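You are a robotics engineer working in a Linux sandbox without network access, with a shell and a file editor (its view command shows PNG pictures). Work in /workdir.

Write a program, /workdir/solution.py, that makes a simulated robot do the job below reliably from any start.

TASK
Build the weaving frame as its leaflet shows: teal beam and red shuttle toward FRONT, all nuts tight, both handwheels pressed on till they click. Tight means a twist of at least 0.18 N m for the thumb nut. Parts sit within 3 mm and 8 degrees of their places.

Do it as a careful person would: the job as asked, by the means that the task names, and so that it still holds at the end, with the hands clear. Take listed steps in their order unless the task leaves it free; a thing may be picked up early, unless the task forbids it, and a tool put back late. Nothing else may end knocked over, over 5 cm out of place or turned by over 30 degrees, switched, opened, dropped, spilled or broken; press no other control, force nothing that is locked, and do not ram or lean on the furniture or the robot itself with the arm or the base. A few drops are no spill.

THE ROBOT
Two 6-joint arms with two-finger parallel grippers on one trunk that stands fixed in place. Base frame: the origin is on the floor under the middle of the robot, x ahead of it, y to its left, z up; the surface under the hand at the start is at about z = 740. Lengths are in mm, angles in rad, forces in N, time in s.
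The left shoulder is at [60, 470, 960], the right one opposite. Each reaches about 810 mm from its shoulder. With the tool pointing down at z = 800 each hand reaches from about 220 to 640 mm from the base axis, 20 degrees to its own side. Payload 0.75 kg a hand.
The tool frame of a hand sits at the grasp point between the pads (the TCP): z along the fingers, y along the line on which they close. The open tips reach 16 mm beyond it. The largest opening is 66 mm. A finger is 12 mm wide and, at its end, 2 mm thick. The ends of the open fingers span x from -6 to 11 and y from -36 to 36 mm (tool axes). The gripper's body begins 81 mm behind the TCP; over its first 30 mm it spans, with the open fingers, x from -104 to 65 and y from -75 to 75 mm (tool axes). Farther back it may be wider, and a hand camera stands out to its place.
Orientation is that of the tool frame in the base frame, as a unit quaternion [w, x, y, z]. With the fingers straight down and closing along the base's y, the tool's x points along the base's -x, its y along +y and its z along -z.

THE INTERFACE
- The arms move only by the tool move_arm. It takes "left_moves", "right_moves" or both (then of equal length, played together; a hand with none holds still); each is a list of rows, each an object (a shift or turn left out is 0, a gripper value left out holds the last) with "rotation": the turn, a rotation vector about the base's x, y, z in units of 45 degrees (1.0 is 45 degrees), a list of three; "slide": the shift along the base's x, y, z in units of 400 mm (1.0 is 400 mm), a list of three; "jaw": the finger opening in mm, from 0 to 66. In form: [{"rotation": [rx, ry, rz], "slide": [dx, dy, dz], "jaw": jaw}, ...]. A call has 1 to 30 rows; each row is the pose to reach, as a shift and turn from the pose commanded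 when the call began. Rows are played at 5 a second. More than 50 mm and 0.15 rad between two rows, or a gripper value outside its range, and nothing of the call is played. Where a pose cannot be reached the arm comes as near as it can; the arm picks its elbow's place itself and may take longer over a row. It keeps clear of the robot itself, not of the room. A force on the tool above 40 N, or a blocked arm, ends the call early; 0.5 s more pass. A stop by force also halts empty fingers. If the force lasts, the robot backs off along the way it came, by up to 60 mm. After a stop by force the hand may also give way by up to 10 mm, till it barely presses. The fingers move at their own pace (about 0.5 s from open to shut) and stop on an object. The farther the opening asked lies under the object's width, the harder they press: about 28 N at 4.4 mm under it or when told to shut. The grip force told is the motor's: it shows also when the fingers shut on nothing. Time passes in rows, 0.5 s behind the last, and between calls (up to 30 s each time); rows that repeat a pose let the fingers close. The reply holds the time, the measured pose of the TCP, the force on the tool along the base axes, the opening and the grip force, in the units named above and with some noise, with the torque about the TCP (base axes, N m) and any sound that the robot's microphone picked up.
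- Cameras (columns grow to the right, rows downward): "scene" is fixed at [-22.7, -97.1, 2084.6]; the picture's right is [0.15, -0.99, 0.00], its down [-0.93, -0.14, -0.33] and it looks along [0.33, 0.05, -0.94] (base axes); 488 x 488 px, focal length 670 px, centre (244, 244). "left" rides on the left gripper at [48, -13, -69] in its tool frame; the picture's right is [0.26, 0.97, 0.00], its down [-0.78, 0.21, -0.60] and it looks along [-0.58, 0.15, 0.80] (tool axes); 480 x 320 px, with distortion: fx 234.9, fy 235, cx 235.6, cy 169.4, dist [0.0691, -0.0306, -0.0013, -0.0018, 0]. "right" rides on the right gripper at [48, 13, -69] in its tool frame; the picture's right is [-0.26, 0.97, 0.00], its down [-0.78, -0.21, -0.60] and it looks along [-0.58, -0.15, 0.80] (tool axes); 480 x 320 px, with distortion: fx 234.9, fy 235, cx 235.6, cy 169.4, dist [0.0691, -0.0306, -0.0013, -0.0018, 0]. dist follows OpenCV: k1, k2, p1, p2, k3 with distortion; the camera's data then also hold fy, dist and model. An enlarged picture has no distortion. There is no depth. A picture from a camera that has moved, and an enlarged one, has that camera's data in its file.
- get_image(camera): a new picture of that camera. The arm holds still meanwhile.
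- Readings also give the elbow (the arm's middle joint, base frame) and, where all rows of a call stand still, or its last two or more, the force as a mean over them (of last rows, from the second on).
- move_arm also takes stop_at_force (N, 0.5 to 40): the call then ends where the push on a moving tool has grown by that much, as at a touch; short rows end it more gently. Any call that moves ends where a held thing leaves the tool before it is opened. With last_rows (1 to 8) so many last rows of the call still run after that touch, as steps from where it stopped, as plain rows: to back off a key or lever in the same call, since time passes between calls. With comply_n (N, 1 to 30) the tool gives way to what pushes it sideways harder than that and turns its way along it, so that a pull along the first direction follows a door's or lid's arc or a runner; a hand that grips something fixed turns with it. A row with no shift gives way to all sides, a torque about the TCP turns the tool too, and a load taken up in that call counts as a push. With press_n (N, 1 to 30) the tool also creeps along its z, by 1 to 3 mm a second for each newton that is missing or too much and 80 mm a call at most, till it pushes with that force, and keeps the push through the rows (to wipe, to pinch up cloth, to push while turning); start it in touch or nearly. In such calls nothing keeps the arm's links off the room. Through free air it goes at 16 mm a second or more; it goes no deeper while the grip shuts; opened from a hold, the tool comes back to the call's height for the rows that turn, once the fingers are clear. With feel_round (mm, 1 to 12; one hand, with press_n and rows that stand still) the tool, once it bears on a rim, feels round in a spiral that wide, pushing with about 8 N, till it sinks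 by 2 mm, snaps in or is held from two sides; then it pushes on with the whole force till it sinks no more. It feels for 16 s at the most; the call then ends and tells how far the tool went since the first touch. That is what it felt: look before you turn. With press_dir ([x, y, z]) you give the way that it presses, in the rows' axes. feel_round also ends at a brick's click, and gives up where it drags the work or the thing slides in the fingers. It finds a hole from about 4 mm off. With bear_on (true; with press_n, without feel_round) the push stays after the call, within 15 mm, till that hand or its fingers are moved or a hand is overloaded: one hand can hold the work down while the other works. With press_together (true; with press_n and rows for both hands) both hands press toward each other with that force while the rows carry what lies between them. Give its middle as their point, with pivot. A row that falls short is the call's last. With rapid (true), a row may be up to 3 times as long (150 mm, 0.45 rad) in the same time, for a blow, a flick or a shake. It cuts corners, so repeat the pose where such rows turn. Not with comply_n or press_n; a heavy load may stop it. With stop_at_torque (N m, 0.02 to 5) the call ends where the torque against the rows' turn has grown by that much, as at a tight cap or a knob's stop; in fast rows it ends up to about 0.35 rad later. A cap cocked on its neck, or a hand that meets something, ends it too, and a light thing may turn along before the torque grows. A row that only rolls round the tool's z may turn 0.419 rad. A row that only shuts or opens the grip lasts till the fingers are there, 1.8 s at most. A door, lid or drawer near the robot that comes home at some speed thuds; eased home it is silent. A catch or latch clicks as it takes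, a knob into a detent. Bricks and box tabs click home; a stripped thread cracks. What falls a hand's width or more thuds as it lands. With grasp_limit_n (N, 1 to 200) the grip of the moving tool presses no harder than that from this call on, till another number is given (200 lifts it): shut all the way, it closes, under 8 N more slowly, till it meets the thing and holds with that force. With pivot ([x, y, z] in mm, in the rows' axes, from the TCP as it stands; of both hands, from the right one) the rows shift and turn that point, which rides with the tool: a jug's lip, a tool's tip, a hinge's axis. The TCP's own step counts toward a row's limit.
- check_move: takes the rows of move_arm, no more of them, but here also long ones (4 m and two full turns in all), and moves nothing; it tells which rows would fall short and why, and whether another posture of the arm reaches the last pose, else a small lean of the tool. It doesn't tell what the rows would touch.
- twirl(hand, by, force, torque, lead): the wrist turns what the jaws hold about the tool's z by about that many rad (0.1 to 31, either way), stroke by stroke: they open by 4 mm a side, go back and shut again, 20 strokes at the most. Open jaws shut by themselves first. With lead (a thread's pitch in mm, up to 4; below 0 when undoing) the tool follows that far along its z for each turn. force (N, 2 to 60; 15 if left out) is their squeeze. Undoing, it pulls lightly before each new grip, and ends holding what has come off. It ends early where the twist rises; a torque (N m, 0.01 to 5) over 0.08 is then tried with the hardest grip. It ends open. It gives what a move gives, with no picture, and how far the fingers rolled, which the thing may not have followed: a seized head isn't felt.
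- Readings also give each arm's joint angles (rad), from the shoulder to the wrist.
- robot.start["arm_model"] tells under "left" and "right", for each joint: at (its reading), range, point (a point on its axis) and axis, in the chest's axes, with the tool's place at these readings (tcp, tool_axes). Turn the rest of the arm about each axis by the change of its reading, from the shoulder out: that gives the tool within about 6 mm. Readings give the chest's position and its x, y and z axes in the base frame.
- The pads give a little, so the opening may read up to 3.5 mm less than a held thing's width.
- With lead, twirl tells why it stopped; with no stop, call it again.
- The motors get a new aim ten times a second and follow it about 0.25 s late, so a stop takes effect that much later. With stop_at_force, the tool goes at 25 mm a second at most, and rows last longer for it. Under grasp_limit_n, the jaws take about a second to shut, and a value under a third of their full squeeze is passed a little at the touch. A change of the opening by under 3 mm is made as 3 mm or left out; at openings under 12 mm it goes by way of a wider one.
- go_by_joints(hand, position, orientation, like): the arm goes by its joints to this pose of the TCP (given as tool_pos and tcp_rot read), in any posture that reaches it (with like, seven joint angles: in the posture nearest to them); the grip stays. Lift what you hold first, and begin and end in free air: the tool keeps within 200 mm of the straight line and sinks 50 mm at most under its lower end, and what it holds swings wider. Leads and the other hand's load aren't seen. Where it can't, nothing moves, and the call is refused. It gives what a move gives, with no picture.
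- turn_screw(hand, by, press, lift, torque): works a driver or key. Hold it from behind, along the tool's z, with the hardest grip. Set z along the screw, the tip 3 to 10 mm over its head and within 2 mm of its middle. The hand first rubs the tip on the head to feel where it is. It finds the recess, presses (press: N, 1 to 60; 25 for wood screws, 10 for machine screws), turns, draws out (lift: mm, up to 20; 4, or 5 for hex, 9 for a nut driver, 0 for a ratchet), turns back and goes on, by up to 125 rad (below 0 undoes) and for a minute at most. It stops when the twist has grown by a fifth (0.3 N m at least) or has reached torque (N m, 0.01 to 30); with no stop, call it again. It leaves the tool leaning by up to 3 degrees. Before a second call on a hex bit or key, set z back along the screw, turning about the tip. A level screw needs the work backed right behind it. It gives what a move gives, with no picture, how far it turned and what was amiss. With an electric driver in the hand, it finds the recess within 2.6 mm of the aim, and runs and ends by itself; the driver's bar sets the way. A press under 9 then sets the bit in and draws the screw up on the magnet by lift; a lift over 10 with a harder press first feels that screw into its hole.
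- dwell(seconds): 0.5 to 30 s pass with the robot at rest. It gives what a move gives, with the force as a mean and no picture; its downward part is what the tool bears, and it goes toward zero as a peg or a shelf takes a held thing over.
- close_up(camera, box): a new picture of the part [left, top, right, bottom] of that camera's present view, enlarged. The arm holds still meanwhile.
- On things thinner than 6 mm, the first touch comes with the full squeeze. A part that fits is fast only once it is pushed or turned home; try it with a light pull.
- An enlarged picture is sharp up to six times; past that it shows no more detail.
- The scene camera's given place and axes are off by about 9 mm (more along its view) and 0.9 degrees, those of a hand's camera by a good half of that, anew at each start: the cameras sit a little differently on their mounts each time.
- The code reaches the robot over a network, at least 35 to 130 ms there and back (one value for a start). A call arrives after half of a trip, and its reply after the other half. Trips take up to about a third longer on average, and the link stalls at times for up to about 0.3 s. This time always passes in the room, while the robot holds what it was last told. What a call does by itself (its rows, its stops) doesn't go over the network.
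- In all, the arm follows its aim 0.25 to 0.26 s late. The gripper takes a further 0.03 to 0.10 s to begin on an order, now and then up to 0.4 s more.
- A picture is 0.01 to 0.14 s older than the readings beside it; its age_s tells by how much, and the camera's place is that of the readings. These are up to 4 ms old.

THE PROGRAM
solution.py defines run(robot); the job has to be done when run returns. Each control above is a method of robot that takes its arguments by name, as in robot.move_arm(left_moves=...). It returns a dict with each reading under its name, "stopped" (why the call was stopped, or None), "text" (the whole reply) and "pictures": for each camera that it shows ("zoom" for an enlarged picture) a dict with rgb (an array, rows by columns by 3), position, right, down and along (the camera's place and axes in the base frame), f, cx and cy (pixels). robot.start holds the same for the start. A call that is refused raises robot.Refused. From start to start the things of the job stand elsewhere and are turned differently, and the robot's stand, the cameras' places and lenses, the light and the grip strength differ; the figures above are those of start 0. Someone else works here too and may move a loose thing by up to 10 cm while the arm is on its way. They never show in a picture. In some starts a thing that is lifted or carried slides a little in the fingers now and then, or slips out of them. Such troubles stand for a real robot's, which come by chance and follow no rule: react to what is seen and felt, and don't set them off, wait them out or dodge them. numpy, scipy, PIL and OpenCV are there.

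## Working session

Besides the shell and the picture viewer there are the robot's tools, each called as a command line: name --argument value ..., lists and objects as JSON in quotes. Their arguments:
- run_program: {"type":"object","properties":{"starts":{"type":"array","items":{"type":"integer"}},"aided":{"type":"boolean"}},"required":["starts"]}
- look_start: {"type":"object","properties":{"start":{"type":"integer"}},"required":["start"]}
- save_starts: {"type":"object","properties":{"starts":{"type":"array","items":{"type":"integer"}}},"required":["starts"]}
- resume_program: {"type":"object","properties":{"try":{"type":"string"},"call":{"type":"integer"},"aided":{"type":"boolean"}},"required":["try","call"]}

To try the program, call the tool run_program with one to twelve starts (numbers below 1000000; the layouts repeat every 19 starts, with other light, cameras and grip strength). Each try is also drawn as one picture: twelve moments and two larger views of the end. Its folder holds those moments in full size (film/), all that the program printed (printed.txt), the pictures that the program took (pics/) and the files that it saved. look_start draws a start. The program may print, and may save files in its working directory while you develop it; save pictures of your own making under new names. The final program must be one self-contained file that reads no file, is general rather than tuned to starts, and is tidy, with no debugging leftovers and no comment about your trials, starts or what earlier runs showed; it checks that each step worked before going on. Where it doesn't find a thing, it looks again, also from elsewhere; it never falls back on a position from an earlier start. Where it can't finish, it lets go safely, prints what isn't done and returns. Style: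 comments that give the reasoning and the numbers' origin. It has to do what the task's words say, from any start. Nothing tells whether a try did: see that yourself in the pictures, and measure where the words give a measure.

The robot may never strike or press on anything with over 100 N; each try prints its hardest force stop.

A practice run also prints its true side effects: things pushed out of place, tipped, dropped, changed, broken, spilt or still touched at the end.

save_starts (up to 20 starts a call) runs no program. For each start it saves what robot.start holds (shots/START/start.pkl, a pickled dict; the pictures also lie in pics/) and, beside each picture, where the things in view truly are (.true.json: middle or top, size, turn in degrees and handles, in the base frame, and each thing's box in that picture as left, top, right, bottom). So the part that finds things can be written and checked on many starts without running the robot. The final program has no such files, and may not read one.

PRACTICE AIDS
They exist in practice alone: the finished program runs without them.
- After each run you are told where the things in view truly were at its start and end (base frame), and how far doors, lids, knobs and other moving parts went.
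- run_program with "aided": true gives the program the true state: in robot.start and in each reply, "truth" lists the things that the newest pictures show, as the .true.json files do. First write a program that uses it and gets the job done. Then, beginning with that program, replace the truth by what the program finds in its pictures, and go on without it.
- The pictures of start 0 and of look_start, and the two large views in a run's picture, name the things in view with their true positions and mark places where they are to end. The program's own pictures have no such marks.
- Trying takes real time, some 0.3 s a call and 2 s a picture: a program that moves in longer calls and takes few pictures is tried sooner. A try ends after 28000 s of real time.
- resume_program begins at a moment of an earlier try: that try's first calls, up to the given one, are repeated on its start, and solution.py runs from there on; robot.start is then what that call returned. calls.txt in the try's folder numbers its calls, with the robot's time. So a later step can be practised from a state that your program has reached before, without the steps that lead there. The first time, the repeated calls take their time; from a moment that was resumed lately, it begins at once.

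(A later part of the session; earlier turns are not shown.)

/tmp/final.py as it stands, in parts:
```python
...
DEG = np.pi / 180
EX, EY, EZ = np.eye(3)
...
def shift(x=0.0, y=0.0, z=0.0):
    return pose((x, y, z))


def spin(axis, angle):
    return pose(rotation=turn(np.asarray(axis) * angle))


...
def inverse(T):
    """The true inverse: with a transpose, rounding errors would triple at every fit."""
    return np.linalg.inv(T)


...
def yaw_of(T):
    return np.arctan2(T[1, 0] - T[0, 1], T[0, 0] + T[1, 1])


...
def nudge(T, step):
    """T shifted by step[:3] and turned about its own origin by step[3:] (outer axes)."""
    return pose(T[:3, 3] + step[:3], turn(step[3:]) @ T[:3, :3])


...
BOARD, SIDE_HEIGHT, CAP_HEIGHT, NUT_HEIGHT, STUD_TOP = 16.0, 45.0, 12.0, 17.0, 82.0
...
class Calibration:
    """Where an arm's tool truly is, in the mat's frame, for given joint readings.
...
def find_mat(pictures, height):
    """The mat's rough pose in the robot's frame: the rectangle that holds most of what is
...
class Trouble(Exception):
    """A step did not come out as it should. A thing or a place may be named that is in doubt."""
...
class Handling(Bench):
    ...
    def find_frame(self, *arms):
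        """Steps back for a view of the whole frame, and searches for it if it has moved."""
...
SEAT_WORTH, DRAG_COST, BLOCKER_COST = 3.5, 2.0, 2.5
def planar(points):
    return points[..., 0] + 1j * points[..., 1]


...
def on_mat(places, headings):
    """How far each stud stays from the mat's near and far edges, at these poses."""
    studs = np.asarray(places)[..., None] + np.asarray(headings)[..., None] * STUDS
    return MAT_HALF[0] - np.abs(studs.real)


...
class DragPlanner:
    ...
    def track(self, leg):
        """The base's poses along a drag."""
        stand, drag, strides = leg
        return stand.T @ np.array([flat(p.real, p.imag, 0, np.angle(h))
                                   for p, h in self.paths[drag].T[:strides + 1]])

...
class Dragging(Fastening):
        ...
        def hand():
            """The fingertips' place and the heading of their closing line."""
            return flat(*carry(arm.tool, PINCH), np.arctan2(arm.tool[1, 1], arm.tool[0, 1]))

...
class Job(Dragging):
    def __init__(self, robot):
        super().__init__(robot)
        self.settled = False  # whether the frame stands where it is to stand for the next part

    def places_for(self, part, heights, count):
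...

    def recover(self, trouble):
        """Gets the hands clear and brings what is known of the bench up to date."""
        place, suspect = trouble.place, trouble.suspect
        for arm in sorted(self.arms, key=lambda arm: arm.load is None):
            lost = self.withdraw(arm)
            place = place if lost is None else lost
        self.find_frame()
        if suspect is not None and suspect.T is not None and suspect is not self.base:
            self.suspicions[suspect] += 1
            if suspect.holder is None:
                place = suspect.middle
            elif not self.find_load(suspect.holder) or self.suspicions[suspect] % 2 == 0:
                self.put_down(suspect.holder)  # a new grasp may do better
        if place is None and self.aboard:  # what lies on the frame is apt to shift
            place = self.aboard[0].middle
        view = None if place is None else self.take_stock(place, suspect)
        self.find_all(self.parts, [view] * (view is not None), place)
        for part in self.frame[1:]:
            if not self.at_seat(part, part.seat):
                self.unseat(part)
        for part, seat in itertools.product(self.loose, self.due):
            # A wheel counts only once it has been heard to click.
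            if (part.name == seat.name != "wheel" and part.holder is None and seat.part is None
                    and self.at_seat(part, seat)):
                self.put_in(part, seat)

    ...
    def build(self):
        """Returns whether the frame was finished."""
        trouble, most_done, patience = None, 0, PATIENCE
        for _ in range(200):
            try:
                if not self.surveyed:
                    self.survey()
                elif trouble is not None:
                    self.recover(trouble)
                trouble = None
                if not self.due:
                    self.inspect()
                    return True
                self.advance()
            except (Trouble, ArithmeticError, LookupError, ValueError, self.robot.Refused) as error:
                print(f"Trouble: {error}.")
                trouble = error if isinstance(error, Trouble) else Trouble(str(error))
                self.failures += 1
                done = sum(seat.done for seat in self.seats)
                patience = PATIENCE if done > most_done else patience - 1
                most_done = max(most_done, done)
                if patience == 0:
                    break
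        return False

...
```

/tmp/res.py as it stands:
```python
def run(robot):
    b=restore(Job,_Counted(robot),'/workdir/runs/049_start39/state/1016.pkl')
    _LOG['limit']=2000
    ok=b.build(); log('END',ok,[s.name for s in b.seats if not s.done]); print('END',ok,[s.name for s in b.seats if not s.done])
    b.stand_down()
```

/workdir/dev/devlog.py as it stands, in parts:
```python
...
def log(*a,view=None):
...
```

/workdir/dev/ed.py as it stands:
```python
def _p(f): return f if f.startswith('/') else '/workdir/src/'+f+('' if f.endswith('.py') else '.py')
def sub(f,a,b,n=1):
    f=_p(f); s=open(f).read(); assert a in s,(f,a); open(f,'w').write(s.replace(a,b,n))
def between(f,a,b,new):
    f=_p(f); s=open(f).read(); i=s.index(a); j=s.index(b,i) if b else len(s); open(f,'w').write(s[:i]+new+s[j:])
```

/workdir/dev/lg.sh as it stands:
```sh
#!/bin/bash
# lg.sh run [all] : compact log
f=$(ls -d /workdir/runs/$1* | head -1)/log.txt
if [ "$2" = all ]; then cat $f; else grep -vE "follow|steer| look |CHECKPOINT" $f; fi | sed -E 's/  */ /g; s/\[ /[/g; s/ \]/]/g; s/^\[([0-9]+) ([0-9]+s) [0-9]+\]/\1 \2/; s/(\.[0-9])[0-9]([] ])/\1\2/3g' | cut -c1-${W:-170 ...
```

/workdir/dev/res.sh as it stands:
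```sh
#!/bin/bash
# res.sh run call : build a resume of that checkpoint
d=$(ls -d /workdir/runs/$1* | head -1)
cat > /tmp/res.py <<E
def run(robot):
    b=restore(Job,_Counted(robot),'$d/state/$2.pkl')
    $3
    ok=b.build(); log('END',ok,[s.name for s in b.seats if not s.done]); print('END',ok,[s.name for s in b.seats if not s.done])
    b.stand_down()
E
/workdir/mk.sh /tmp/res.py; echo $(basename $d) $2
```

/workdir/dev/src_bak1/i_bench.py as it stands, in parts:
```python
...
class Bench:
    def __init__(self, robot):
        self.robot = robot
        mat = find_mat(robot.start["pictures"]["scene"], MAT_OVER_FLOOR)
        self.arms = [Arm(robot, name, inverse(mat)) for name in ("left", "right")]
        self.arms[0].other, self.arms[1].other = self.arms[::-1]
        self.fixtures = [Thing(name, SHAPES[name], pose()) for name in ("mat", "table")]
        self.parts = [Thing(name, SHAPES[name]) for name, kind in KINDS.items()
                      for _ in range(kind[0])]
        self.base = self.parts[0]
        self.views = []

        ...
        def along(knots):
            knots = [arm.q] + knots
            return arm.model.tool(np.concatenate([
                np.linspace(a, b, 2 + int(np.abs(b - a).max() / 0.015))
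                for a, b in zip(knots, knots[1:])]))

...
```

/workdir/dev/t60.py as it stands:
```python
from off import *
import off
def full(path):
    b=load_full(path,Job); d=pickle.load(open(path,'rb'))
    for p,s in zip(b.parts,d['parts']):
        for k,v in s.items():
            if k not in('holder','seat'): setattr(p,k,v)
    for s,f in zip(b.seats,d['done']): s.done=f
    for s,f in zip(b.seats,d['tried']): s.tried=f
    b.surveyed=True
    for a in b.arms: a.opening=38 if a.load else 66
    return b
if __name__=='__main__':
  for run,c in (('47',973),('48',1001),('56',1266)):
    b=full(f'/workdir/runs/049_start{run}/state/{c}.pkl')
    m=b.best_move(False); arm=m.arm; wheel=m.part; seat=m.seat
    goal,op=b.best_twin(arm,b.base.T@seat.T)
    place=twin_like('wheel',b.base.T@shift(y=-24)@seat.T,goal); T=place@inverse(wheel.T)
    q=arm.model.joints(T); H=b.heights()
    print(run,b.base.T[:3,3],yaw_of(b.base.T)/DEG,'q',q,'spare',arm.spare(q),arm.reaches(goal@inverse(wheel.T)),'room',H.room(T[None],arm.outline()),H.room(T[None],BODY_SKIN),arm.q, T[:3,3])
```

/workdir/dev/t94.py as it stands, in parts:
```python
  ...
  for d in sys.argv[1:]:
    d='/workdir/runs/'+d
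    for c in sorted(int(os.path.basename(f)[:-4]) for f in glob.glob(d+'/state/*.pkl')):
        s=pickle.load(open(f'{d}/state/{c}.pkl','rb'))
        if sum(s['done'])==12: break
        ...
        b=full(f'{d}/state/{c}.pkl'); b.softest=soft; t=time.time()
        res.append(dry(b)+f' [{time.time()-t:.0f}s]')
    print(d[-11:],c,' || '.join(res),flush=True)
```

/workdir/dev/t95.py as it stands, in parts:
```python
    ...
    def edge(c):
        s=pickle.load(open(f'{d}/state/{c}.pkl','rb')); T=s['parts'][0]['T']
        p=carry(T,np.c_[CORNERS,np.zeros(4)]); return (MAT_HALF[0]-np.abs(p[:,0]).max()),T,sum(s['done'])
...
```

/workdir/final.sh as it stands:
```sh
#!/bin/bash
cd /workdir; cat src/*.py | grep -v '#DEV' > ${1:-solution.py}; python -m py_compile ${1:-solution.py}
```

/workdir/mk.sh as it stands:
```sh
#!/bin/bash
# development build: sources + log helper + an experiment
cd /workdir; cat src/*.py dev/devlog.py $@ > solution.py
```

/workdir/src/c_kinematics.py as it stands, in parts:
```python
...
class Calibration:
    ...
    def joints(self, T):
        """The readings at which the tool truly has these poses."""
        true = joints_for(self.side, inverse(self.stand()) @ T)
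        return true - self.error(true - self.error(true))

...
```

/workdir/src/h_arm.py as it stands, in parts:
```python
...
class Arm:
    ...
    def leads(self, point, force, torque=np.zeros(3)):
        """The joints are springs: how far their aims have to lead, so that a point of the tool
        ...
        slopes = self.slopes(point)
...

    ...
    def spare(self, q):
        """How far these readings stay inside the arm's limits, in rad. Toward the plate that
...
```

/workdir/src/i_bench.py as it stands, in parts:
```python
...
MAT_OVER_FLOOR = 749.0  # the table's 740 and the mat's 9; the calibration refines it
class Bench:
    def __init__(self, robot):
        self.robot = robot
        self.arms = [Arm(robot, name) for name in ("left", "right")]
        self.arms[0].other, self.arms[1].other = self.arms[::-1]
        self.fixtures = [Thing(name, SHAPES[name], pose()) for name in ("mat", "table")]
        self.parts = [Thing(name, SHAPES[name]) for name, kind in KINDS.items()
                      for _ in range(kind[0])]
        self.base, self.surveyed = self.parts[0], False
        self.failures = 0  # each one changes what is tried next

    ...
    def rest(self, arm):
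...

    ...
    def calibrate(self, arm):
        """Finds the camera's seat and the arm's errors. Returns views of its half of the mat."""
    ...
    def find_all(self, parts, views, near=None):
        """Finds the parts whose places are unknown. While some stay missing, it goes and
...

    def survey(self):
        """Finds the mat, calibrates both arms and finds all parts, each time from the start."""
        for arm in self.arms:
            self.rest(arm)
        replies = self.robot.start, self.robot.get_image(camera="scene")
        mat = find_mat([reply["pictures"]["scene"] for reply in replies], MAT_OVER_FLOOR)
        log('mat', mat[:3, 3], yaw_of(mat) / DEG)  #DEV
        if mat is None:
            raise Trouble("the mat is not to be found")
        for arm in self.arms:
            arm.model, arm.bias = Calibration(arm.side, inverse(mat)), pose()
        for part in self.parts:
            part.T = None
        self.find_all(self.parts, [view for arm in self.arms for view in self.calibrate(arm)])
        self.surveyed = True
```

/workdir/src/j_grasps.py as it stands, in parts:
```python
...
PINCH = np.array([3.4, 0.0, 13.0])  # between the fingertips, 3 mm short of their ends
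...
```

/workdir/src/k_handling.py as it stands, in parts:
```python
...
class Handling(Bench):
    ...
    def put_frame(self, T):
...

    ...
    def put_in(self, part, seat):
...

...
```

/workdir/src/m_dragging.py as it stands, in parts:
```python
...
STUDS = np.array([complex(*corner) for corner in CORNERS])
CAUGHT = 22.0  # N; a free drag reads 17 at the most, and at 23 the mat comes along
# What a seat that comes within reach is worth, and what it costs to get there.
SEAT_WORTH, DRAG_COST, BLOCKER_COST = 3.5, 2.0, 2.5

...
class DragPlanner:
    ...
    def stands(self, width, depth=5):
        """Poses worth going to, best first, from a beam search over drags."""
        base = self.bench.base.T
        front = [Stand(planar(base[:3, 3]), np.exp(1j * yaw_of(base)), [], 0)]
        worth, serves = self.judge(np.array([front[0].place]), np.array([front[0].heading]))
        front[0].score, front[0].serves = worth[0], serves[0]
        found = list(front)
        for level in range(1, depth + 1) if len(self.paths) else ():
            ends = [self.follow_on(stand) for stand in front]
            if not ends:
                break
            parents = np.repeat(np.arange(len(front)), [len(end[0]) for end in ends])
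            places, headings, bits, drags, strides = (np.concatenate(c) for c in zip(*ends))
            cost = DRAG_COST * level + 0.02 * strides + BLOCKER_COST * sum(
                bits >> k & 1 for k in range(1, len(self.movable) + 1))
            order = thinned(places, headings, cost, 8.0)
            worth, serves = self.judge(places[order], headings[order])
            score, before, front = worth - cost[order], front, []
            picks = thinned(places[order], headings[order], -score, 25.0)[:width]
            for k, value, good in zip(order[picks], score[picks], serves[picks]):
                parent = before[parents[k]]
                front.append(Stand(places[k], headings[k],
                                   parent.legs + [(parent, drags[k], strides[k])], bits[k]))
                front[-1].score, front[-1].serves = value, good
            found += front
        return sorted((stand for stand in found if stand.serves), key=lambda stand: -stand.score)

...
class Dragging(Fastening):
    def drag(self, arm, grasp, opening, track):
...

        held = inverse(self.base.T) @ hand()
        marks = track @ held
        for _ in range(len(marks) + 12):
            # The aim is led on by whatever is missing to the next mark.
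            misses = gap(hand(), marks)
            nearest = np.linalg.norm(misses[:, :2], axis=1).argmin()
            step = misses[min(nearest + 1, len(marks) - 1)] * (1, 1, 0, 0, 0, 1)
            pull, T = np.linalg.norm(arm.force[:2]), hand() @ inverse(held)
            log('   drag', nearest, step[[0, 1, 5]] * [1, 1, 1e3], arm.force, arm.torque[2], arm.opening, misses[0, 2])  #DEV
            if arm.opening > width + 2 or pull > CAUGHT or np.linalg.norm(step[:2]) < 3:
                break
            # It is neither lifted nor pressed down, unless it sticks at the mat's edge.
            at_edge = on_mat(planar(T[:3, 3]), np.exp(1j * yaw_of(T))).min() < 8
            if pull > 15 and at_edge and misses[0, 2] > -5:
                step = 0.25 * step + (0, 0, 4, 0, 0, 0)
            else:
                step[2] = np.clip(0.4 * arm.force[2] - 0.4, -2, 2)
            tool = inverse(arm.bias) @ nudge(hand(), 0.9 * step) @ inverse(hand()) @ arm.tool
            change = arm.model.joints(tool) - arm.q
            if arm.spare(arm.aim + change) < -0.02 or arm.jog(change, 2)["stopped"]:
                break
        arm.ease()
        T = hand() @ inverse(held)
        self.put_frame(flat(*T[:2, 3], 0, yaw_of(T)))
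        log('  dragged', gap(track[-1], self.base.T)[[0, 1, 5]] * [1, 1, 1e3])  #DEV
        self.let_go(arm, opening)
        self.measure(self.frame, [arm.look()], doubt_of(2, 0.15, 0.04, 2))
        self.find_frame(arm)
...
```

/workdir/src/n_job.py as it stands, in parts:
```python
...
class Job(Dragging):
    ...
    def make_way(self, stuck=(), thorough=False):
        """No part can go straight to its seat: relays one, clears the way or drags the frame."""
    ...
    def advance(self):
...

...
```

```bash
cd /workdir/dev; cat > /tmp/x.py <<'E'
from ed import *
sub('m_dragging','''CAUGHT = 22.0''','''OVERRUN = 22.0  # the frame sticks and slips; the longest slip past a drag's end was 20 mm
CAUGHT = 22.0''')
sub('m_dragging','''SEAT_WORTH, DRAG_COST, BLOCKER_COST = 3.5, 2.0, 2.5''','''SEAT_WORTH, DRAG_COST, BLOCKER_COST, EDGE_COST = 3.5, 2.0, 2.5, 3.0''')
sub('m_dragging','''                bits >> k & 1 for k in range(1, len(self.movable) + 1))
''','''                bits >> k & 1 for k in range(1, len(self.movable) + 1))
            cost += EDGE_COST * (1 - on_mat(places, headings).min(-1) / OVERRUN).clip(0, 1)
''')
between('m_dragging','''            pull, T = np.linalg.norm(arm.force[:2])''','''            if arm.spare(arm.aim + change)''','''            pressing, T = max(arm.force[2] - 5, 0), hand() @ inverse(held)
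            pull = np.linalg.norm(arm.force[:2]) - 0.6 * pressing  # less the friction that this adds
            log('   drag', nearest, step[[0, 1, 5]] * [1, 1, 1e3], arm.force, arm.torque[2], arm.opening, misses[0, 2])  #DEV
            if arm.opening > width + 2 or pull > CAUGHT or np.linalg.norm(step[:2]) < 3:
                break
            # Drawn back after an overrun, it might catch on the mat's edge and take the mat along.
            at_edge = on_mat(planar(T[:3, 3]), np.exp(1j * yaw_of(T))).min() < 8
            if at_edge and nearest == len(marks) - 1 and step[:2] @ (marks[-1] - marks[-2])[:2, 3] < 0:
                break
            # It is neither lifted nor pressed down, unless it sticks at the mat's edge.
            if pull > 15 and at_edge and misses[0, 2] > -5:
                step = 0.25 * step + (0, 0, 4, 0, 0, 0)
            else:
                step[2] = np.clip(0.4 * arm.force[2] - 0.4, -2, 2)
            tool = inverse(arm.bias) @ nudge(hand(), 0.9 * step) @ inverse(hand()) @ arm.tool
            change = arm.model.joints(tool) - arm.q + arm.leads(PINCH, 0.8 * pressing * EZ)
''')
E
PYTHONPATH=. python /tmp/x.py; cd ..; ./mk.sh; cd dev; cat > t112.py <<'E'
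# dry run with and without the edge cost
from t94 import *
import t94, core
def quiet(*a,**k): pass
G=Job.make_way.__globals__; G['log']=quiet
for d in sys.argv[1:]:
    d='/workdir/runs/'+d
    for c in sorted(int(os.path.basename(f)[:-4]) for f in glob.glob(d+'/state/*.pkl')):
        b=full(f'{d}/state/{c}.pkl')
        if all(p.T is not None for p in b.parts): break
    for ec in (0,3.0):
        G['EDGE_COST']=ec
        b=full(f'{d}/state/{c}.pkl'); t=time.time(); rooms=[]
        put=b.put_frame
        out=[]
        def drag(arm,grasp,opening,track):
            b.put_frame(track[-1]); T=track[-1]; out.append('D%d'%on_mat(planar(T[:3,3]),np.exp(1j*yaw_of(T))).min())
        def carry_out(move):
            p=move.part
            if p.holder: p.holder.load=None; p.holder=None
            if move.seat is None: p.T=move.goal; out.append('P'+p.name[0])
            else:
                out.append('.')
                p.T=b.base.T@move.seat.T; b.put_in(p,move.seat); move.seat.done=True
        b.drag=drag; b.carry_out=carry_out
        for k in range(70):
            if not b.due: break
            try: b.advance()
            except Trouble as e: out.append('!'+str(e)); break
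        print(d[-11:],ec,''.join(o if o=='.' else ' '+o+' ' for o in out),len(b.due),f'[{time.time()-t:.0f}s]',flush=True)
E
(python t112.py 064_start10{0,1,2,3,4,5} > /tmp/a1.txt 2>&1 &) ; timeout 560 python t112.py 064_start10{6,7,8,9} 064_start11{0,1} > /tmp/a2.txt 2>&1; cat /tmp/a1.txt /tmp/a2.txt
```

```text
64_start100 0 ....... Pn  Pn  D48  D16  D23  Pc  Pc ... D50 . D56 .. D12 .... 0 [26s]
64_start100 3.0 ....... Pn  Pn  D48  D16  D23  Pc  Pc ... D50 . D22 .. D22 .... 0 [20s]
64_start101 0 . Pn  Pn  Pn  D20 ..... D40  D56 . D12  Pc .... Pn ...... 0 [25s]
64_start101 3.0 . Pn  Pn  Pn  D30 ..... D58  D19 . D20  Pc .... Pn ...... 0 [24s]
64_start102 0 ....... Pn  Pn  Pn  D40 .... D41 . D26 . D47 .... 0 [23s]
64_start102 3.0 ....... Pn  Pn  Pn  D52 .... D17 . D77 ..... 0 [19s]
64_start103 0 ....... Pn  D20  Pc  Pc .... Pn ...... 0 [8s]
64_start103 3.0 ....... Pn  D30  Pc  Pc .... Pn ...... 0 [9s]
64_start104 0 ... Pn  D38 ....... Pn . Pn .. D41  D46 .... 0 [23s]
64_start104 3.0 ... Pn  D38 ....... Pn . Pn .. D41  D46 .... 0 [21s]
64_start105 0 . Pn  Pn  D44  D20 ...... D12  Pc .... Pn .. D13 .... 0 [18s]
64_start105 3.0 . Pn  Pn  D44  D20 ...... D25  Pc .... Pn .. D23 .... 0 [19s]
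64_start106 0 . Pn  Pn  D56 ...... D42  D42 .... D12  Pn ...... 0 [18s]
64_start106 3.0 . Pn  Pn  D43  D20 ...... D25 .... Pn . D23 . D49  D22  Pw .... 0 [176s]
64_start107 0 ...... Pn  D44 . D53  D36  Pc  Pc .... Pn .. D17  Pw  Pw  Pw .... 0 [30s]
64_start107 3.0 ...... Pn  D37 . D53  D19  Pc  Pc .... Pn .. D21  Pw  Pw  Pw .... 0 [36s]
64_start108 0 . Pn  D28  Ps .... Pn  Pn . D27  D25 . D12  Pc  Pc  Pc .... Pn ...... 0 [22s]
64_start108 3.0 . Pn  Pn  D28  Ps .... Pn . D27  D25 . D22  Pc  Pc  Pc .... Pn ...... 0 [20s]
64_start109 0 ....... Pn  Pn  Pn  D31 .... D20  Pn ...... 0 [12s]
64_start109 3.0 ....... Pn  Pn  Pn  D59 .... D12  Pn ...... 0 [12s]
64_start110 0 ... Pn  Pn  Pn  D39 ....... D23 .... D16 ... 0 [18s]
64_start110 3.0 ... Pn  Pn  Pn  D48 ....... D25 .... D45 .. D21 . 0 [19s]
64_start111 0 ....... Pn  Pn  Pn  D55  D12  Pc  Pc ........ D46 .. 0 [16s]
64_start111 3.0 ....... Pn  Pn  Pn  D59  D21  Pc ........ D23 .. 0 [15s]
```

```bash
cd /workdir/dev; grep -n "def find_mat" -A32 ../src/f_room.py; cat devlog.py; grep -n "TURN_OVER\|MISTAKES" ../src/*.py; grep -n "^MISTAKES" -B3 -A8 ../src/g_search.py
```

```text
import pickle as _pk, time as _tm, os as _os
np.set_printoptions(suppress=True,linewidth=200)
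_LOGF=open('log.txt','w'); _T0=_tm.time(); _LOG=dict(n=0,calls=0,clock=0.,last=None)
def log(*a,view=None):
    if view is not None:
        _LOG['n']+=1; view.number=_LOG['n']; a=(f'#{view.number}',)+a
        _os.makedirs('views',exist_ok=True)
        b=_LOG.get('bench')
        _pk.dump(dict(rgb=cv2.imencode('.png',np.clip(np.rint(view.rgb/view.tint),0,255).astype(np.uint8))[1],tint=view.tint,f=view.f,centre=view.centre,T=view.T,
          things=[(t.name,t.T) for t in b.things if t.holder is None] if b else [],
          riders=[(t.name,T,2*t.shape.solids[1].corners[0,1] if t.name=='fingers' else None) for t,T in view.riders]),open(f'views/{view.number:03d}.pkl','wb'))
    print(f'[{_LOG["calls"]} {_LOG["clock"]:.0f}s {_tm.time()-_T0:.0f}]',*[round(float(x),2) if isinstance(x,(float,np.floating)) else np.round(x,2) if isinstance(x,np.ndarray) else x for x in a],flush=True,file=_LOGF)
class _Counted:
    def __init__(s,r): s.r=r; s.start=r.start; s.Refused=r.Refused
    def __getattr__(s,k):
        def f(**kw):
            if _tm.time()-_T0>_LOG.get('limit',7000): log('OUT OF TIME'); raise RuntimeError('dev time limit')
            rep=getattr(s.r,k)(**kw); _LOG['calls']+=1; _LOG['clock']=rep.get('clock',_LOG['clock']); _LOG['last']=rep
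            odd=[l for l in rep['text'].splitlines() if l.strip() and 'joints allow' not in l and 'stops so far' not in l and not l.startswith(('left_','right_','chest','clock'))]
            if k not in('close_up','check_move') and (rep.get('stopped') or odd): log('   >>',repr(rep.get('stopped')),' | '.join(odd)[:400])
            return rep
        return f
def checkpoint(b):
    _os.makedirs('state',exist_ok=True)
    d=dict(calls=_LOG['calls'],parts=[{k:(v.name if k=='holder' and v else b.seats.index(v) if k=='seat' and v else v) for k,v in p.__dict__.items() if k!='shape'} for p in b.parts],
      arms=[dict(model=a.model.__dict__,aim=a.aim,bias=a.bias,tint=a.tint,q=a.q) for a in b.arms],
      done=[s.done for s in b.seats],tried=[s.tried for s in b.seats],
      extra={k:v for k,v in b.__dict__.items() if isinstance(v,(np.ndarray,int,float))})
    _pk.dump(d,open(f'state/{_LOG["calls"]}.pkl','wb')); log('CHECKPOINT',_LOG['calls'])
def restore(cls,robot,path):
    d=_pk.load(open(path,'rb')); g=globals(); b=cls(robot)
    for a,s in zip(b.arms,d['arms']):
        a.model.__dict__.update(s['model']); a.read(robot.start); a.aim,a.bias,a.tint,a.q=s['aim'],s['bias'],s['tint'],s['q']
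    for p,s in zip(b.parts,d['parts']):
        p.__dict__.update(s)
        if p.T is not None: p.T=pose(p.T[:3,3],Rotation.from_matrix(p.T[:3,:3]).as_matrix())
        if p.holder: p.holder=[a for a in b.arms if a.name==p.holder][0]; p.holder.load=p
        if p.seat is not None: p.seat=b.seats[p.seat]; p.seat.part=p
    for s,f in zip(b.seats,d.get('done',[s.part is not None for s in b.seats])): s.done=f
    for s,f in zip(b.seats,d.get('tried',[])): s.tried=f
    g['_T0']=_tm.time()
    b.surveyed=True; b.__dict__.update(d['extra']); _LOG['calls']=d['calls']; _LOG['bench']=b
    return b
../src/d_edges.py:271:TURN_OVER = shift(z=CAP_HEIGHT / 2) @ spin(EX, np.pi) @ shift(z=-CAP_HEIGHT / 2)
../src/d_edges.py:282:        points = carry(T if eye[2] > 0 else T @ TURN_OVER, CAP_FACE)
../src/g_search.py:173:MISTAKES = {"side": [shift(x) for x in range(-60, 61, 15)],
../src/g_search.py:214:                  for T in again[:12] for mistake in MISTAKES.get(name, [pose()])]
170-SURE = 0.75  # from here on, a fit needs no second thoughts
171-# How a fit may have gone wrong, as moves in the part's own frame. Along a side the slots repeat.
172-# A cap is nearly a plain block, and may lie on its back or lean on something.
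173:MISTAKES = {"side": [shift(x) for x in range(-60, 61, 15)],
174-            "cap": [shift(z=CAP_HEIGHT / 2) @ spin(EX, (half + lean) * DEG) @ shift(z=-CAP_HEIGHT / 2)
175-                    for half in (0, 180) for lean in (-25, 0, 25)]}
176-
177-
178-def apart(shape, A, B):
179-    """How far any corner of a shape's box moves from one pose to the other."""
180-    corners = list(itertools.product(*zip(shape.low, shape.high)))
181-    return np.linalg.norm(carry(A, corners) - carry(B, corners), axis=1).max()
```

```bash
cd /workdir/dev; grep -n "def find_mat" ../src/*.py; sed -n 1,110p ../src/e_locate.py
```

```text
../src/e_locate.py:25:def find_mat(pictures, height):

# ======================================================================================
# Where the cameras are. The mat's printed grid (10 mm, every fifth line bold) gives a hand
# camera's true pose; the fingers in its picture give its seat on the gripper.
# ======================================================================================

def camera_pose(picture):
    axes = np.array([picture["right"], picture["down"], picture["along"]], float).T
    return pose(picture["position"], Rotation.from_matrix(axes).as_matrix())


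def from_above(view, z, low, high, cell, image):
    """The image as it would lie on the level z: rows count x and columns y."""
    x, y = (np.arange(a, b, cell) for a, b in zip(low, high))
    points = np.stack(np.broadcast_arrays(x[:, None], y[None, :], z), -1)
    pixels = view.project(points)
    return view.colours(pixels, image), view.holds(pixels, 1) & (view.depth(points) > 1)


def on_level(view, pixels, z):
    rays = view.rays(pixels)
    return view.T[:3, 3] + rays * (z - view.T[2, 3]) / np.minimum(rays[:, 2:], -1e-3)


def find_mat(pictures, height):
    """The mat's rough pose in the robot's frame: the rectangle that holds most of what is
    blue in any of the scene camera's pictures."""
    cell, low, high, blue = 5.0, np.array([50.0, -750.0]), np.array([950.0, 750.0]), 0
    for picture in pictures:
        view = View(picture, camera_pose(picture))
        laid, seen = from_above(view, height, low, high, cell, view.blue.astype(np.float32))
        blue = np.maximum(blue, laid * seen)
    grid = np.stack(np.meshgrid(*[np.arange(-90, 91) * cell] * 2, indexing="ij"), -1)
    best = (0, None)
    for yaw in np.arange(-40, 41, 2) * DEG:
        beyond = (np.abs(grid @ turn(EZ * yaw)[:2, :2]) - MAT_HALF).max(-1)
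        kernel = np.where(beyond < 0, 1 + beyond.clip(-30) / 100, -1.0 * (beyond < 30))
        score = cv2.filter2D(blue, -1, kernel.astype(np.float32), borderType=cv2.BORDER_CONSTANT)
        x, y = low + np.array(np.unravel_index(score.argmax(), score.shape)) * cell
        best = max(best, (score.max(), flat(x, y, height, yaw)), key=lambda pair: pair[0])
    return best[1] if best[0] * cell ** 2 > 0.08 * 4 * MAT_HALF.prod() else None


def open_mat(view):
    """Pixels well inside the bare mat, its pale lines included."""
    closed = cv2.morphologyEx(view.blue.astype(np.uint8), cv2.MORPH_CLOSE, np.ones((3, 3)))
    return cv2.erode(closed, np.ones((7, 7))) > 0


def paleness(view, blur):
    return cv2.GaussianBlur(np.log(view.rgb[..., :2].sum(2) + 10), (0, 0), blur)


class GridLines(Marks):
    """The middles of the grid's cell sides that a view shows."""

    def __init__(self, view, reach):
        x, y = np.meshgrid(*[np.arange(-half, half + 1, 10.0) for half in GRID_HALF])
        nodes = np.c_[x.ravel(), y.ravel(), 0 * x.ravel()]
        along = np.repeat([EX, EY], len(nodes), 0)
        points = np.r_[nodes, nodes] + 5 * along
        pixels = view.project(points)
        keep = ((points[:, :2] <= GRID_HALF).all(1) & (view.depth(points) > 20)
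                & view.holds(pixels, 4))
        keep[keep] = open_mat(view)[tuple(pixels[keep, ::-1].T.astype(int))]
        points, along, pixels = points[keep], along[keep], pixels[keep]
        tangent = view.project(points + along) - pixels
        across = unit(tangent)[:, ::-1] * (1, -1)
        apart = np.abs(((view.project(points + along[:, [1, 0, 2]]) - pixels) * across).sum(1))
        keep = apart > 0.45  # lines under 4.5 px apart run together
        self.view, self.points, self.across = view, points[keep], across[keep]
        self.count = len(self.points)
        if not self.count:
            return
        self.scale, self.expect = view.f / view.depth(self.points), np.ones(self.count)
        line = np.arange(-20, 21)[None, :, None] * self.STEP
        middle = pixels[keep, None] + self.across[:, None] * line
        pale = paleness(view, 0.6)
        profile = np.mean([view.colours(middle + tangent[keep, None] * s, pale)
                           for s in np.linspace(-3.6, 3.6, 7)], 0)
        ridge = profile[:, 4:-4] - (profile[:, :-8] + profile[:, 8:]) / 2
        self.likeness = np.clip(ridge / 0.04, 0, 1)
        self._peaks(ridge, np.maximum(min(reach, 4.5) * apart[keep], 1.2))
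        self.axis, self.weight = along[keep, 0].astype(int), ridge[:, 14:19].max(1).clip(0, 0.3)

    def boldness(self, axis):
        """How much bolder than the rest those lines are that would be the bold ones, were the
        camera 0 to 4 cells farther along an axis."""
        mine = self.axis == axis
        fifth = np.rint((GRID_HALF[axis] - self.points[mine, axis]) / 10).astype(int) % 5
        counts = np.bincount(fifth, None, 5)
        means = np.bincount(fifth, self.weight[mine], 5) / np.maximum(counts, 1)
        return (means / means.mean() - 1) * (counts.min() >= 4)


def trace_grid(view, spread):
    """Moves the view's camera onto the grid. Returns the pose's covariance if enough of
    the grid is seen and agrees, else None."""
    start = view.T
    for reach in (4.0, 2.5, 1.5):
        lines = GridLines(view, reach)
        if lines.count < 25:
            break
        slopes = -lines.jacobian(view.T[:3, 3])
        step, doubt = settle([(lines, slopes)], gap(view.T, start), spread, reach)
        view.T = nudge(view.T, step)
    else:
        found, weight = lines.nearest(slopes @ step, 2.0)
        clear = weight > 0.2
        miss = np.abs(found - slopes @ step) / lines.scale
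```

```bash
cd /workdir/dev; cat > /tmp/x.py <<'E'
from ed import *
between('i_bench','''
    def survey(self):''',None,'')
sub('i_bench','self.base, self.surveyed = self.parts[0], False','self.base = self.parts[0]')
sub('n_job','''        self.settled = False  # whether the frame stands where it is to stand for the next part
''','''        self.surveyed = False
        self.settled = False  # whether the frame stands where it is to stand for the next part

    def survey(self):
        """Finds the mat, calibrates both arms and finds all parts, each time from the start.
        Only what has been built is taken to be about where it was."""
        self.surveyed = False
        for arm in self.arms:
            self.rest(arm)
        replies = self.robot.start, self.robot.get_image(camera="scene")
        mat = find_mat([reply["pictures"]["scene"] for reply in replies], MAT_OVER_FLOOR)
        log('mat', mat[:3, 3], yaw_of(mat) / DEG)  #DEV
        if mat is None:
            raise Trouble("the mat is not to be found")
        for arm in self.arms:
            arm.model, arm.bias = Calibration(arm.side, inverse(mat)), pose()
        built = self.frame + self.aboard if len(self.frame) > 1 else []
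        for part in self.parts:
            if part not in built:
                part.T = None
        views = [view for arm in self.arms for view in self.calibrate(arm)]
        if built:
            self.find_frame()
        self.find_all(self.parts, views)
        self.surveyed = True
''')
sub('n_job','''    def recover(self, trouble):
        """Gets the hands clear and brings what is known of the bench up to date."""''','''    def recover(self, trouble, puzzled):
        """Gets the hands clear and brings what is known of the bench up to date. puzzled: so many
        steps have failed that the mat itself may have shifted, and its cells be miscounted."""''')
sub('n_job','''            place = place if lost is None else lost
''','''            place = place if lost is None else lost
        if puzzled and all(arm.load is None for arm in self.arms):
            self.survey()
''')
sub('n_job','self.recover(trouble)','self.recover(trouble, patience in (8, 4))')
sub('g_search','''            "cap": [shift(z=CAP_HEIGHT / 2) @ spin(EX, (half + lean) * DEG) @ shift(z=-CAP_HEIGHT / 2)
                    for half in (0, 180) for lean in (-25, 0, 25)]}''','''            "cap": [shift(z=CAP_HEIGHT / 2) @ spin(EX, lean * DEG) @ shift(z=-CAP_HEIGHT / 2) @ way_up
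                    for way_up in (pose(), TURN_OVER) for lean in (-25, 0, 25)]}''')
E
PYTHONPATH=. python /tmp/x.py; cd ..; ./final.sh /tmp/final.py; python dev/unused.py /tmp/final.py; awk 'length>104{print FILENAME": "FNR}' /tmp/final.py; tail -c 300 src/i_bench.py; grep -n "recover(" dev/*.py | grep -v src_bak | head; ls runs/064_start109/state runs/064_start103/state runs/064_start100/state | tr '\n' ' '; W=150 dev/lg.sh 064_start103 | grep -E "MOVE|TROUBLE" | tail -32
```

```text
unused ['_', 'run']
undefined {'refusal'}
[spot]
            wanted[np.linalg.norm(spots - target, axis=1) < 75] *= 0.5
            view = self.look_at(target, 230, (0, 50, -50)[round_ % 3])
            views += [view] * (view is not None)
        raise Trouble("not to be found: " + ", ".join(part.name for part in parts if part.T is None))
runs/064_start100/state: 123.pkl 163.pkl 207.pkl 252.pkl 296.pkl 340.pkl 358.pkl 381.pkl 410.pkl 440.pkl 463.pkl 493.pkl 496.pkl 501.pkl 506.pkl 509.pkl 562.pkl 597.pkl 62.pkl 656.pkl 699.pkl 704.pkl 707.pkl 712.pkl 715.pkl 771.pkl 827.pkl 883.pkl 938.pkl 94.pkl  runs/064_start103/state: 1027.pkl 1187.pkl 1225.pkl 128.pkl 1390.pkl 1396.pkl 1399.pkl 1405.pkl 1407.pkl 1413.pkl 1421.pkl 1423.pkl 1432.pkl 1435.pkl 1441.pkl 1444.pkl 1450.pkl 1456.pkl 1458.pkl 1464.pkl 1466.pkl 1472.pkl 1474.pkl 1480.pkl 1482.pkl 1488.pkl 1490.pkl 207.pkl 267.pkl 310.pkl 346.pkl 390.pkl 409.pkl 441.pkl 444.pkl 454.pkl 472.pkl 482.pkl 487.pkl 498.pkl 518.pkl 560.pkl 588.pkl 64.pkl 661.pkl 685.pkl 755.pkl 784.pkl 852.pkl 887.pkl 93.pkl 961.pkl 995.pkl  runs/064_start109/state: 1012.pkl 102.pkl 1053.pkl 1091.pkl 1094.pkl 1149.pkl 1198.pkl 1208.pkl 1210.pkl 1256.pkl 1258.pkl 1312.pkl 1336.pkl 1338.pkl 134.pkl 1357.pkl 1360.pkl 1380.pkl 1382.pkl 1421.pkl 1424.pkl 1439.pkl 1441.pkl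 199.pkl 243.pkl 285.pkl 325.pkl 373.pkl 395.pkl 413.pkl 432.pkl 461.pkl 502.pkl 530.pkl 595.pkl 617.pkl 62.pkl 677.pkl 703.pkl 774.pkl 791.pkl 795.pkl 824.pkl 827.pkl 835.pkl 859.pkl 861.pkl 873.pkl 958.pkl 961.pkl 986.pkl 989.pkl 560 752s MOVE nut left 2.99 to [-95. -70.] lean [0. 0. -1.]
661 916s MOVE nut left 3.15 to [-95. 70.] lean [0. 0. -1.]
755 1064s MOVE nut left 2.93 to [95. 70.] lean [0. 0. -1.]
852 1221s MOVE nut right 2.84 to [95. -70.] lean [0. 0. -1.]
961 1396s MOVE wheel right 3.24 to [66. -89.] lean [0. 0.26 -0.9]
995 1460s MOVE wheel right 4.24 to [-66. -89.] lean [0. 0.26 -0.9]
1027 1514s MOVE heddle right 2.41 to [0. 0.] lean [0. -0.5 -0.87]
1187 1705s MOVE shuttle right 3.75 to [-30. 0.] lean [0. 0. -1.]
1225 1771s MOVE shed stick right 3.99 to [30. 0.] lean [0. -0.26 -0.9]
1390 1981s TROUBLE the shed stick does not sit in its place 
1396 1991s MOVE shed stick left 4.67 to [30. 0.] lean [0. 0. -1.]
1399 1998s TROUBLE the shed stick lies otherwise than planned for 
1405 2005s MOVE shed stick left 3.5 to [30. 0.] lean [0. 0. -1.]
1407 2006s TROUBLE the shed stick is not where it was 
1413 2013s TROUBLE no way to bring the shed stick to its place 
1421 2051s MOVE shed stick left 4.55 to [30. 0.] lean [0. 0. -1.]
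1423 2054s TROUBLE the shed stick is not where it was 
1432 2070s MOVE shed stick left 4.1 to [30. 0.] lean [0. 0. -1.]
1435 2079s TROUBLE the shed stick is not where it was 
1441 2085s MOVE shed stick left 4.29 to [30. 0.] lean [0. 0. -1.]
1444 2094s TROUBLE the shed stick is not where it was 
1450 2101s TROUBLE no way to bring the shed stick to its place 
1456 2136s MOVE shed stick left 4.48 to [30. 0.] lean [0. 0.26 -0.9]
1458 2139s TROUBLE the shed stick is not where it was 
1464 2145s MOVE shed stick left 4.48 to [30. 0.] lean [0. -0.26 -0.9]
1466 2148s TROUBLE the shed stick is not where it was 
1472 2154s MOVE shed stick left 4.75 to [30. 0.] lean [0. 0. -1.]
1474 2157s TROUBLE the shed stick is not where it was 
1480 2164s MOVE shed stick left 4.26 to [30. 0.] lean [0. 0. -1.]
1482 2168s TROUBLE the shed stick is not where it was 
1488 2175s MOVE shed stick left 4.28 to [30. 0.] lean [0. -0.26 -0.9]
1490 2178s TROUBLE the shed stick is not where it was 
```

```bash
cd /workdir; dev/res.sh 064_start103 1390
```

```text
064_start103 1390
```

resume_program --try "064_start103" --call 1390

```text
start 103: the program ran to its end; ended at 2093 s after 65 calls; force stops 0; side effects: none; picture: runs/066_start103/film.png
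truly, at the start (base frame, mm): frame base middle [415.0, 20.0, 790.0], turned -90.0 degrees; frame side middle [420.0, 175.0, 771.0], turned -91.0 degrees; frame side middle [420.0, 237.0, 771.0], turned -89.0 degrees; teal cloth beam middle [407.0, -232.0, 771.0], turned 0.0 degrees; cream warp beam middle [473.0, -232.0, 771.0], turned 0.0 degrees; bearing cap middle [320.0, 298.0, 760.0], turned -103.0 degrees; bearing cap middle [505.0, 404.0, 750.0], turned 76.0 degrees; bearing cap middle [397.0, 361.0, 760.0], turned 168.0 degrees; bearing cap middle [523.0, 290.0, 759.0], turned -51.0 degrees; heddle middle [528.0, -225.0, 796.0], turned -90.0 degrees; shed stick middle [352.0, -225.0, 773.0], turned -90.0 degrees; red stick shuttle middle [305.0, -225.0, 773.0], turned -90.0 degrees; handwheel middle [246.0, -130.0, 772.0], turned -161.0 degrees; handwheel middle [246.0, -200.0, 772.0], turned -161.0 degrees; thumb nut middle [255.0, 290.0, 757.0], turned -90.0 degrees; thumb nut middle [255.0, 228.0, 757.0], turned -90.0 degrees
truly, at the end (base frame, mm): frame base middle [337.0, 30.0, 790.0], turned -106.0 degrees; frame side middle [357.0, 97.0, 787.0], turned -106.0 degrees; frame side middle [317.0, -37.0, 787.0], turned 74.0 degrees; teal cloth beam middle [271.0, 42.0, 796.0], turned -15.0 degrees; cream warp beam middle [398.0, 5.0, 796.0], turned -18.0 degrees; bearing cap middle [241.0, -15.0, 813.0], turned 74.0 degrees; bearing cap middle [394.0, -60.0, 813.0], turned -104.0 degrees; bearing cap middle [433.0, 74.0, 813.0], turned -105.0 degrees; bearing cap middle [279.0, 119.0, 813.0], turned 72.0 degrees; heddle middle [337.0, 31.0, 816.0], turned -106.0 degrees; shed stick middle [366.0, 21.0, 806.0], turned 74.0 degrees; red stick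 shuttle middle [308.0, 38.0, 806.0], turned 74.0 degrees; handwheel middle [375.0, -75.0, 796.0], turned -16.0 degrees; handwheel middle [248.0, -38.0, 796.0], turned 164.0 degrees; thumb nut middle [448.0, 71.0, 830.0], turned -2.0 degrees; thumb nut middle [226.0, -11.0, 830.0], turned -76.0 degrees
END True []
```

```bash
cd /workdir; W=150 dev/lg.sh 066_start103 | head -60; dev/res.sh 064_start109 961
```

```text
1390 0s MOVE shed stick left 4.57 to [30. 0.] lean [0. 0. -1.]
1393 1992s measure base 17 tries 0 0.59 [0.71 -0.2 -0.0 -0.0 -0.0 3.9]
1393 1992s odd 0.0
1394 1994s lagging [-2.43 0.94 -7.4 5.9 9.9 1.0] [0.9 0.8 1.0 0.0 1.2 2.2]
1399 1998s reached [-7.63 0.07 21.5]
1404 2004s reached [-0.13 0.47 2.3]
1405 2004s gripped 4.7 6
1406 2006s sliding [0.42 1.44 -0.] [-0.0 0.1 0.0] [-1.1 1.1 4.0]
1407 2007s sliding [0.83 2.88 -0.] [0.3 0.3 -0.] [-2.2 0.3 3.4]
1408 2009s sliding [1.25 4.32 -0.] [0.5 1.3 0.1] [0.3 -3.5 4.3]
1409 2010s sliding [1.67 5.76 -0.] [0.5 4.2 -1.4] [-2.7 1.1 1.4]
1409 2010s slid [1.67 5.76 -0.] [0.5 4.2 -1.4] False [-2.7 1.1 1.4]
1416 2016s lowered -1.29 of 0 owed 5.01 [0.6 0.2 1.2 -2.8 -3.9 2.4] [-3.9 4.0 2.9]
1417 2017s sliding [-0.52 -1.8 0.] [0.31 -1.4 0.0] [-3.9 6.8 5.1]
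1418 2019s sliding [-1.04 -3.59 0.] [0.4 -1.4 -0.] [-2.9 7.5 7.7]
1419 2020s sliding [-1.56 -5.39 0.] [0.4 -1.5 -0.1] [-2.3 7.4 9.4]
1420 2021s sliding [-2.08 -7.19 0.] [0.4 -1.6 -0.0] [-6.7 12.6 8.7]
1420 2021s slid [-3.12 -10.78 0.] [0.4 -1.6 -0.0] True [-6.7 12.6 8.7]
1422 2024s sliding [0.04 0.13 -0.] [0.2 0.0 0.] [-1.4 4.0 7.3]
1422 2024s slid [0.04 0.13 -0.] [0.2 0.0 0.] False [-1.4 4.0 7.3]
1423 2025s lowered -1.71 of 0 owed 0.0 [0. 0. 1.71 0. 0. 0.] [-0.5 -1.6 -1.3]
1424 2026s sliding [0.51 1.75 -0.] [0.2 0.0 -0.0] [-0.1 -1.6 4.4]
1425 2028s sliding [1.01 3.5 -0.] [0.26 0.8 -0.0] [-1.9 -1.0 2.6]
1426 2029s sliding [1.52 5.24 -0.] [0.3 1.1 -0.0] [-1.6 -0.5 2.9]
1427 2030s sliding [2.02 6.99 -0.] [0.1 1.3 0.0] [-0.6 -3.8 1.5]
1427 2030s slid [2.02 6.99 -0.] [0.1 1.3 0.0] True [-0.6 -3.8 1.5]
1429 2033s sliding [-0.04 -0.13 0.] [-0.1 -0.4 -0.0] [-3.2 6.6 5.9]
1429 2033s slid [-0.04 -0.13 0.] [-0.1 -0.4 -0.0] False [-3.2 6.6 5.9]
1436 2049s measure base 17 tries 0 0.53 [-0.25 -0. -0.0 -0.0 0.1 0.1]
1436 2049s SEATED? shed stick [[0.79, 0.31, 0.31, 0.36, 0.35, 0.32, 0.17, 0.2]]
1440 2061s frame 0.76 [-0.11 0.4 0.5 0.9 2.0 -3.6]
1440 2061s measure base 18 tries 0 0.75 [0.19 -0.1 0.1 0.0 0.1 1.2]
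1444 2068s measure side 1 tries 4 0.67 [0.16 0.2 -0.2 4.5 -2.4 2.6]
1444 2068s SEATED? side True 0.56 [0.16 0.2 -0.2 4.5 -2.4 2.6]
1444 2068s measure side 1 tries 0 0.77 [0.59 -0.3 -1.3 -0.8 -0.5 4.7]
1444 2068s SEATED? side True 1.75 [0.59 -0.3 -1.3 -0.8 -0.5 4.7]
1444 2068s SEATED? teal beam [[0.81, 0.43, 0.85, 0.46], [0.8, 0.16, 0.38, 0.56]]
1444 2068s SEATED? cream beam [[0.68, 0.25, 0.55, 0.53], [0.89, 0.39, 0.57, 0.5]]
1444 2068s measure cap 1 tries 2 0.73 [0.64 0.0 -0.0 -9.5 1.7 -3.4]
1444 2068s SEATED? cap True 0.76 [0.64 0.0 -0.0 -9.5 1.7 -3.4]
1444 2068s measure cap 1 tries 1 0.74 [0.08 -1.1 -1.3 12.9 6.4 -21.4]
1444 2068s SEATED? cap True 2.83 [0.08 -1.1 -1.3 12.9 6.4 -21.4]
1444 2068s measure cap 1 tries 5 0.66 [-0.07 -0.0 0.4 3.3 2.5 7.1]
1444 2068s SEATED? cap True 0.71 [-0.07 -0.0 0.4 3.3 2.5 7.1]
1444 2068s measure cap 1 tries 0 0.76 [0.48 -0.1 -1.2 -0.6 -6.8 37.0]
1444 2068s SEATED? cap True 2.41 [0.48 -0.1 -1.2 -0.6 -6.8 37.0]
1444 2068s measure nut 1 tries 12 0.0 [0. -0. -0. 0. -0. 0.]
1444 2068s SEATED? nut False 0.0 [0. 0. 0. 0. 0. 0.]
1447 2076s measure base 18 tries 0 0.87 [-0.07 -0.1 -0.2 0.0 -0.1 0.7]
1447 2076s measure nut 1 tries 0 0.81 [0.17 -0.0 0.2 3.1 2.1 0.]
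1447 2076s SEATED? nut True 0.42 [0.17 -0.0 0.2 3.1 2.1 0.]
1447 2076s measure nut 1 tries 7 0.62 [0.58 -0.1 -0.4 -5.1 4.9 0.]
1447 2076s SEATED? nut True 0.89 [0.58 -0.1 -0.4 -5.1 4.9 0.]
1447 2076s measure nut 1 tries 2 0.72 [1.14 -0.6 -0.2 4.1 8.7 0.]
1447 2076s SEATED? nut True 1.53 [1.14 -0.6 -0.2 4.1 8.7 0.]
1447 2076s measure nut 1 tries 2 0.72 [0.51 0.0 -0.2 3.7 1.0 -0.]
1447 2076s SEATED? nut True 0.61 [0.51 0.0 -0.2 3.7 1.0 -0.]
1447 2076s measure wheel 1 tries 1 0.74 [-1.11 -0.8 0.7 24.1 -7.0 10.4]
1447 2076s SEATED? wheel True 2.3 [-1.11 -0.86 0.7 24.1 -7.0 10.4]
1447 2076s measure wheel 1 tries 0 0.77 [-0.86 -0.6 -0.0 17.7 -5.1 -0.0]
064_start109 961
```

```bash
cd /workdir; cp -r src dev/src_bak8; cat > dev/e46.py <<'E'
_advance=Job.advance
def _adv(self):
    key=int(round(self.robot.start['left_tool_pos'][0]*10))+int(round(self.robot.start['right_tool_pos'][1]*10))
    if key%3==0 and not _LOG.get('resurveyed') and sum(s.done for s in self.seats)>=4+key//3%12 and all(a.load is None for a in self.arms):
        _LOG['resurveyed']=True; log('TROUBLE (forced re-survey)'); self.recover(Trouble('x'),True); log('RESURVEYED')
    return _advance(self)
Job.advance=_adv
E
./mk.sh dev/e46.py; python -m py_compile solution.py
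```

```text
(no output)
```

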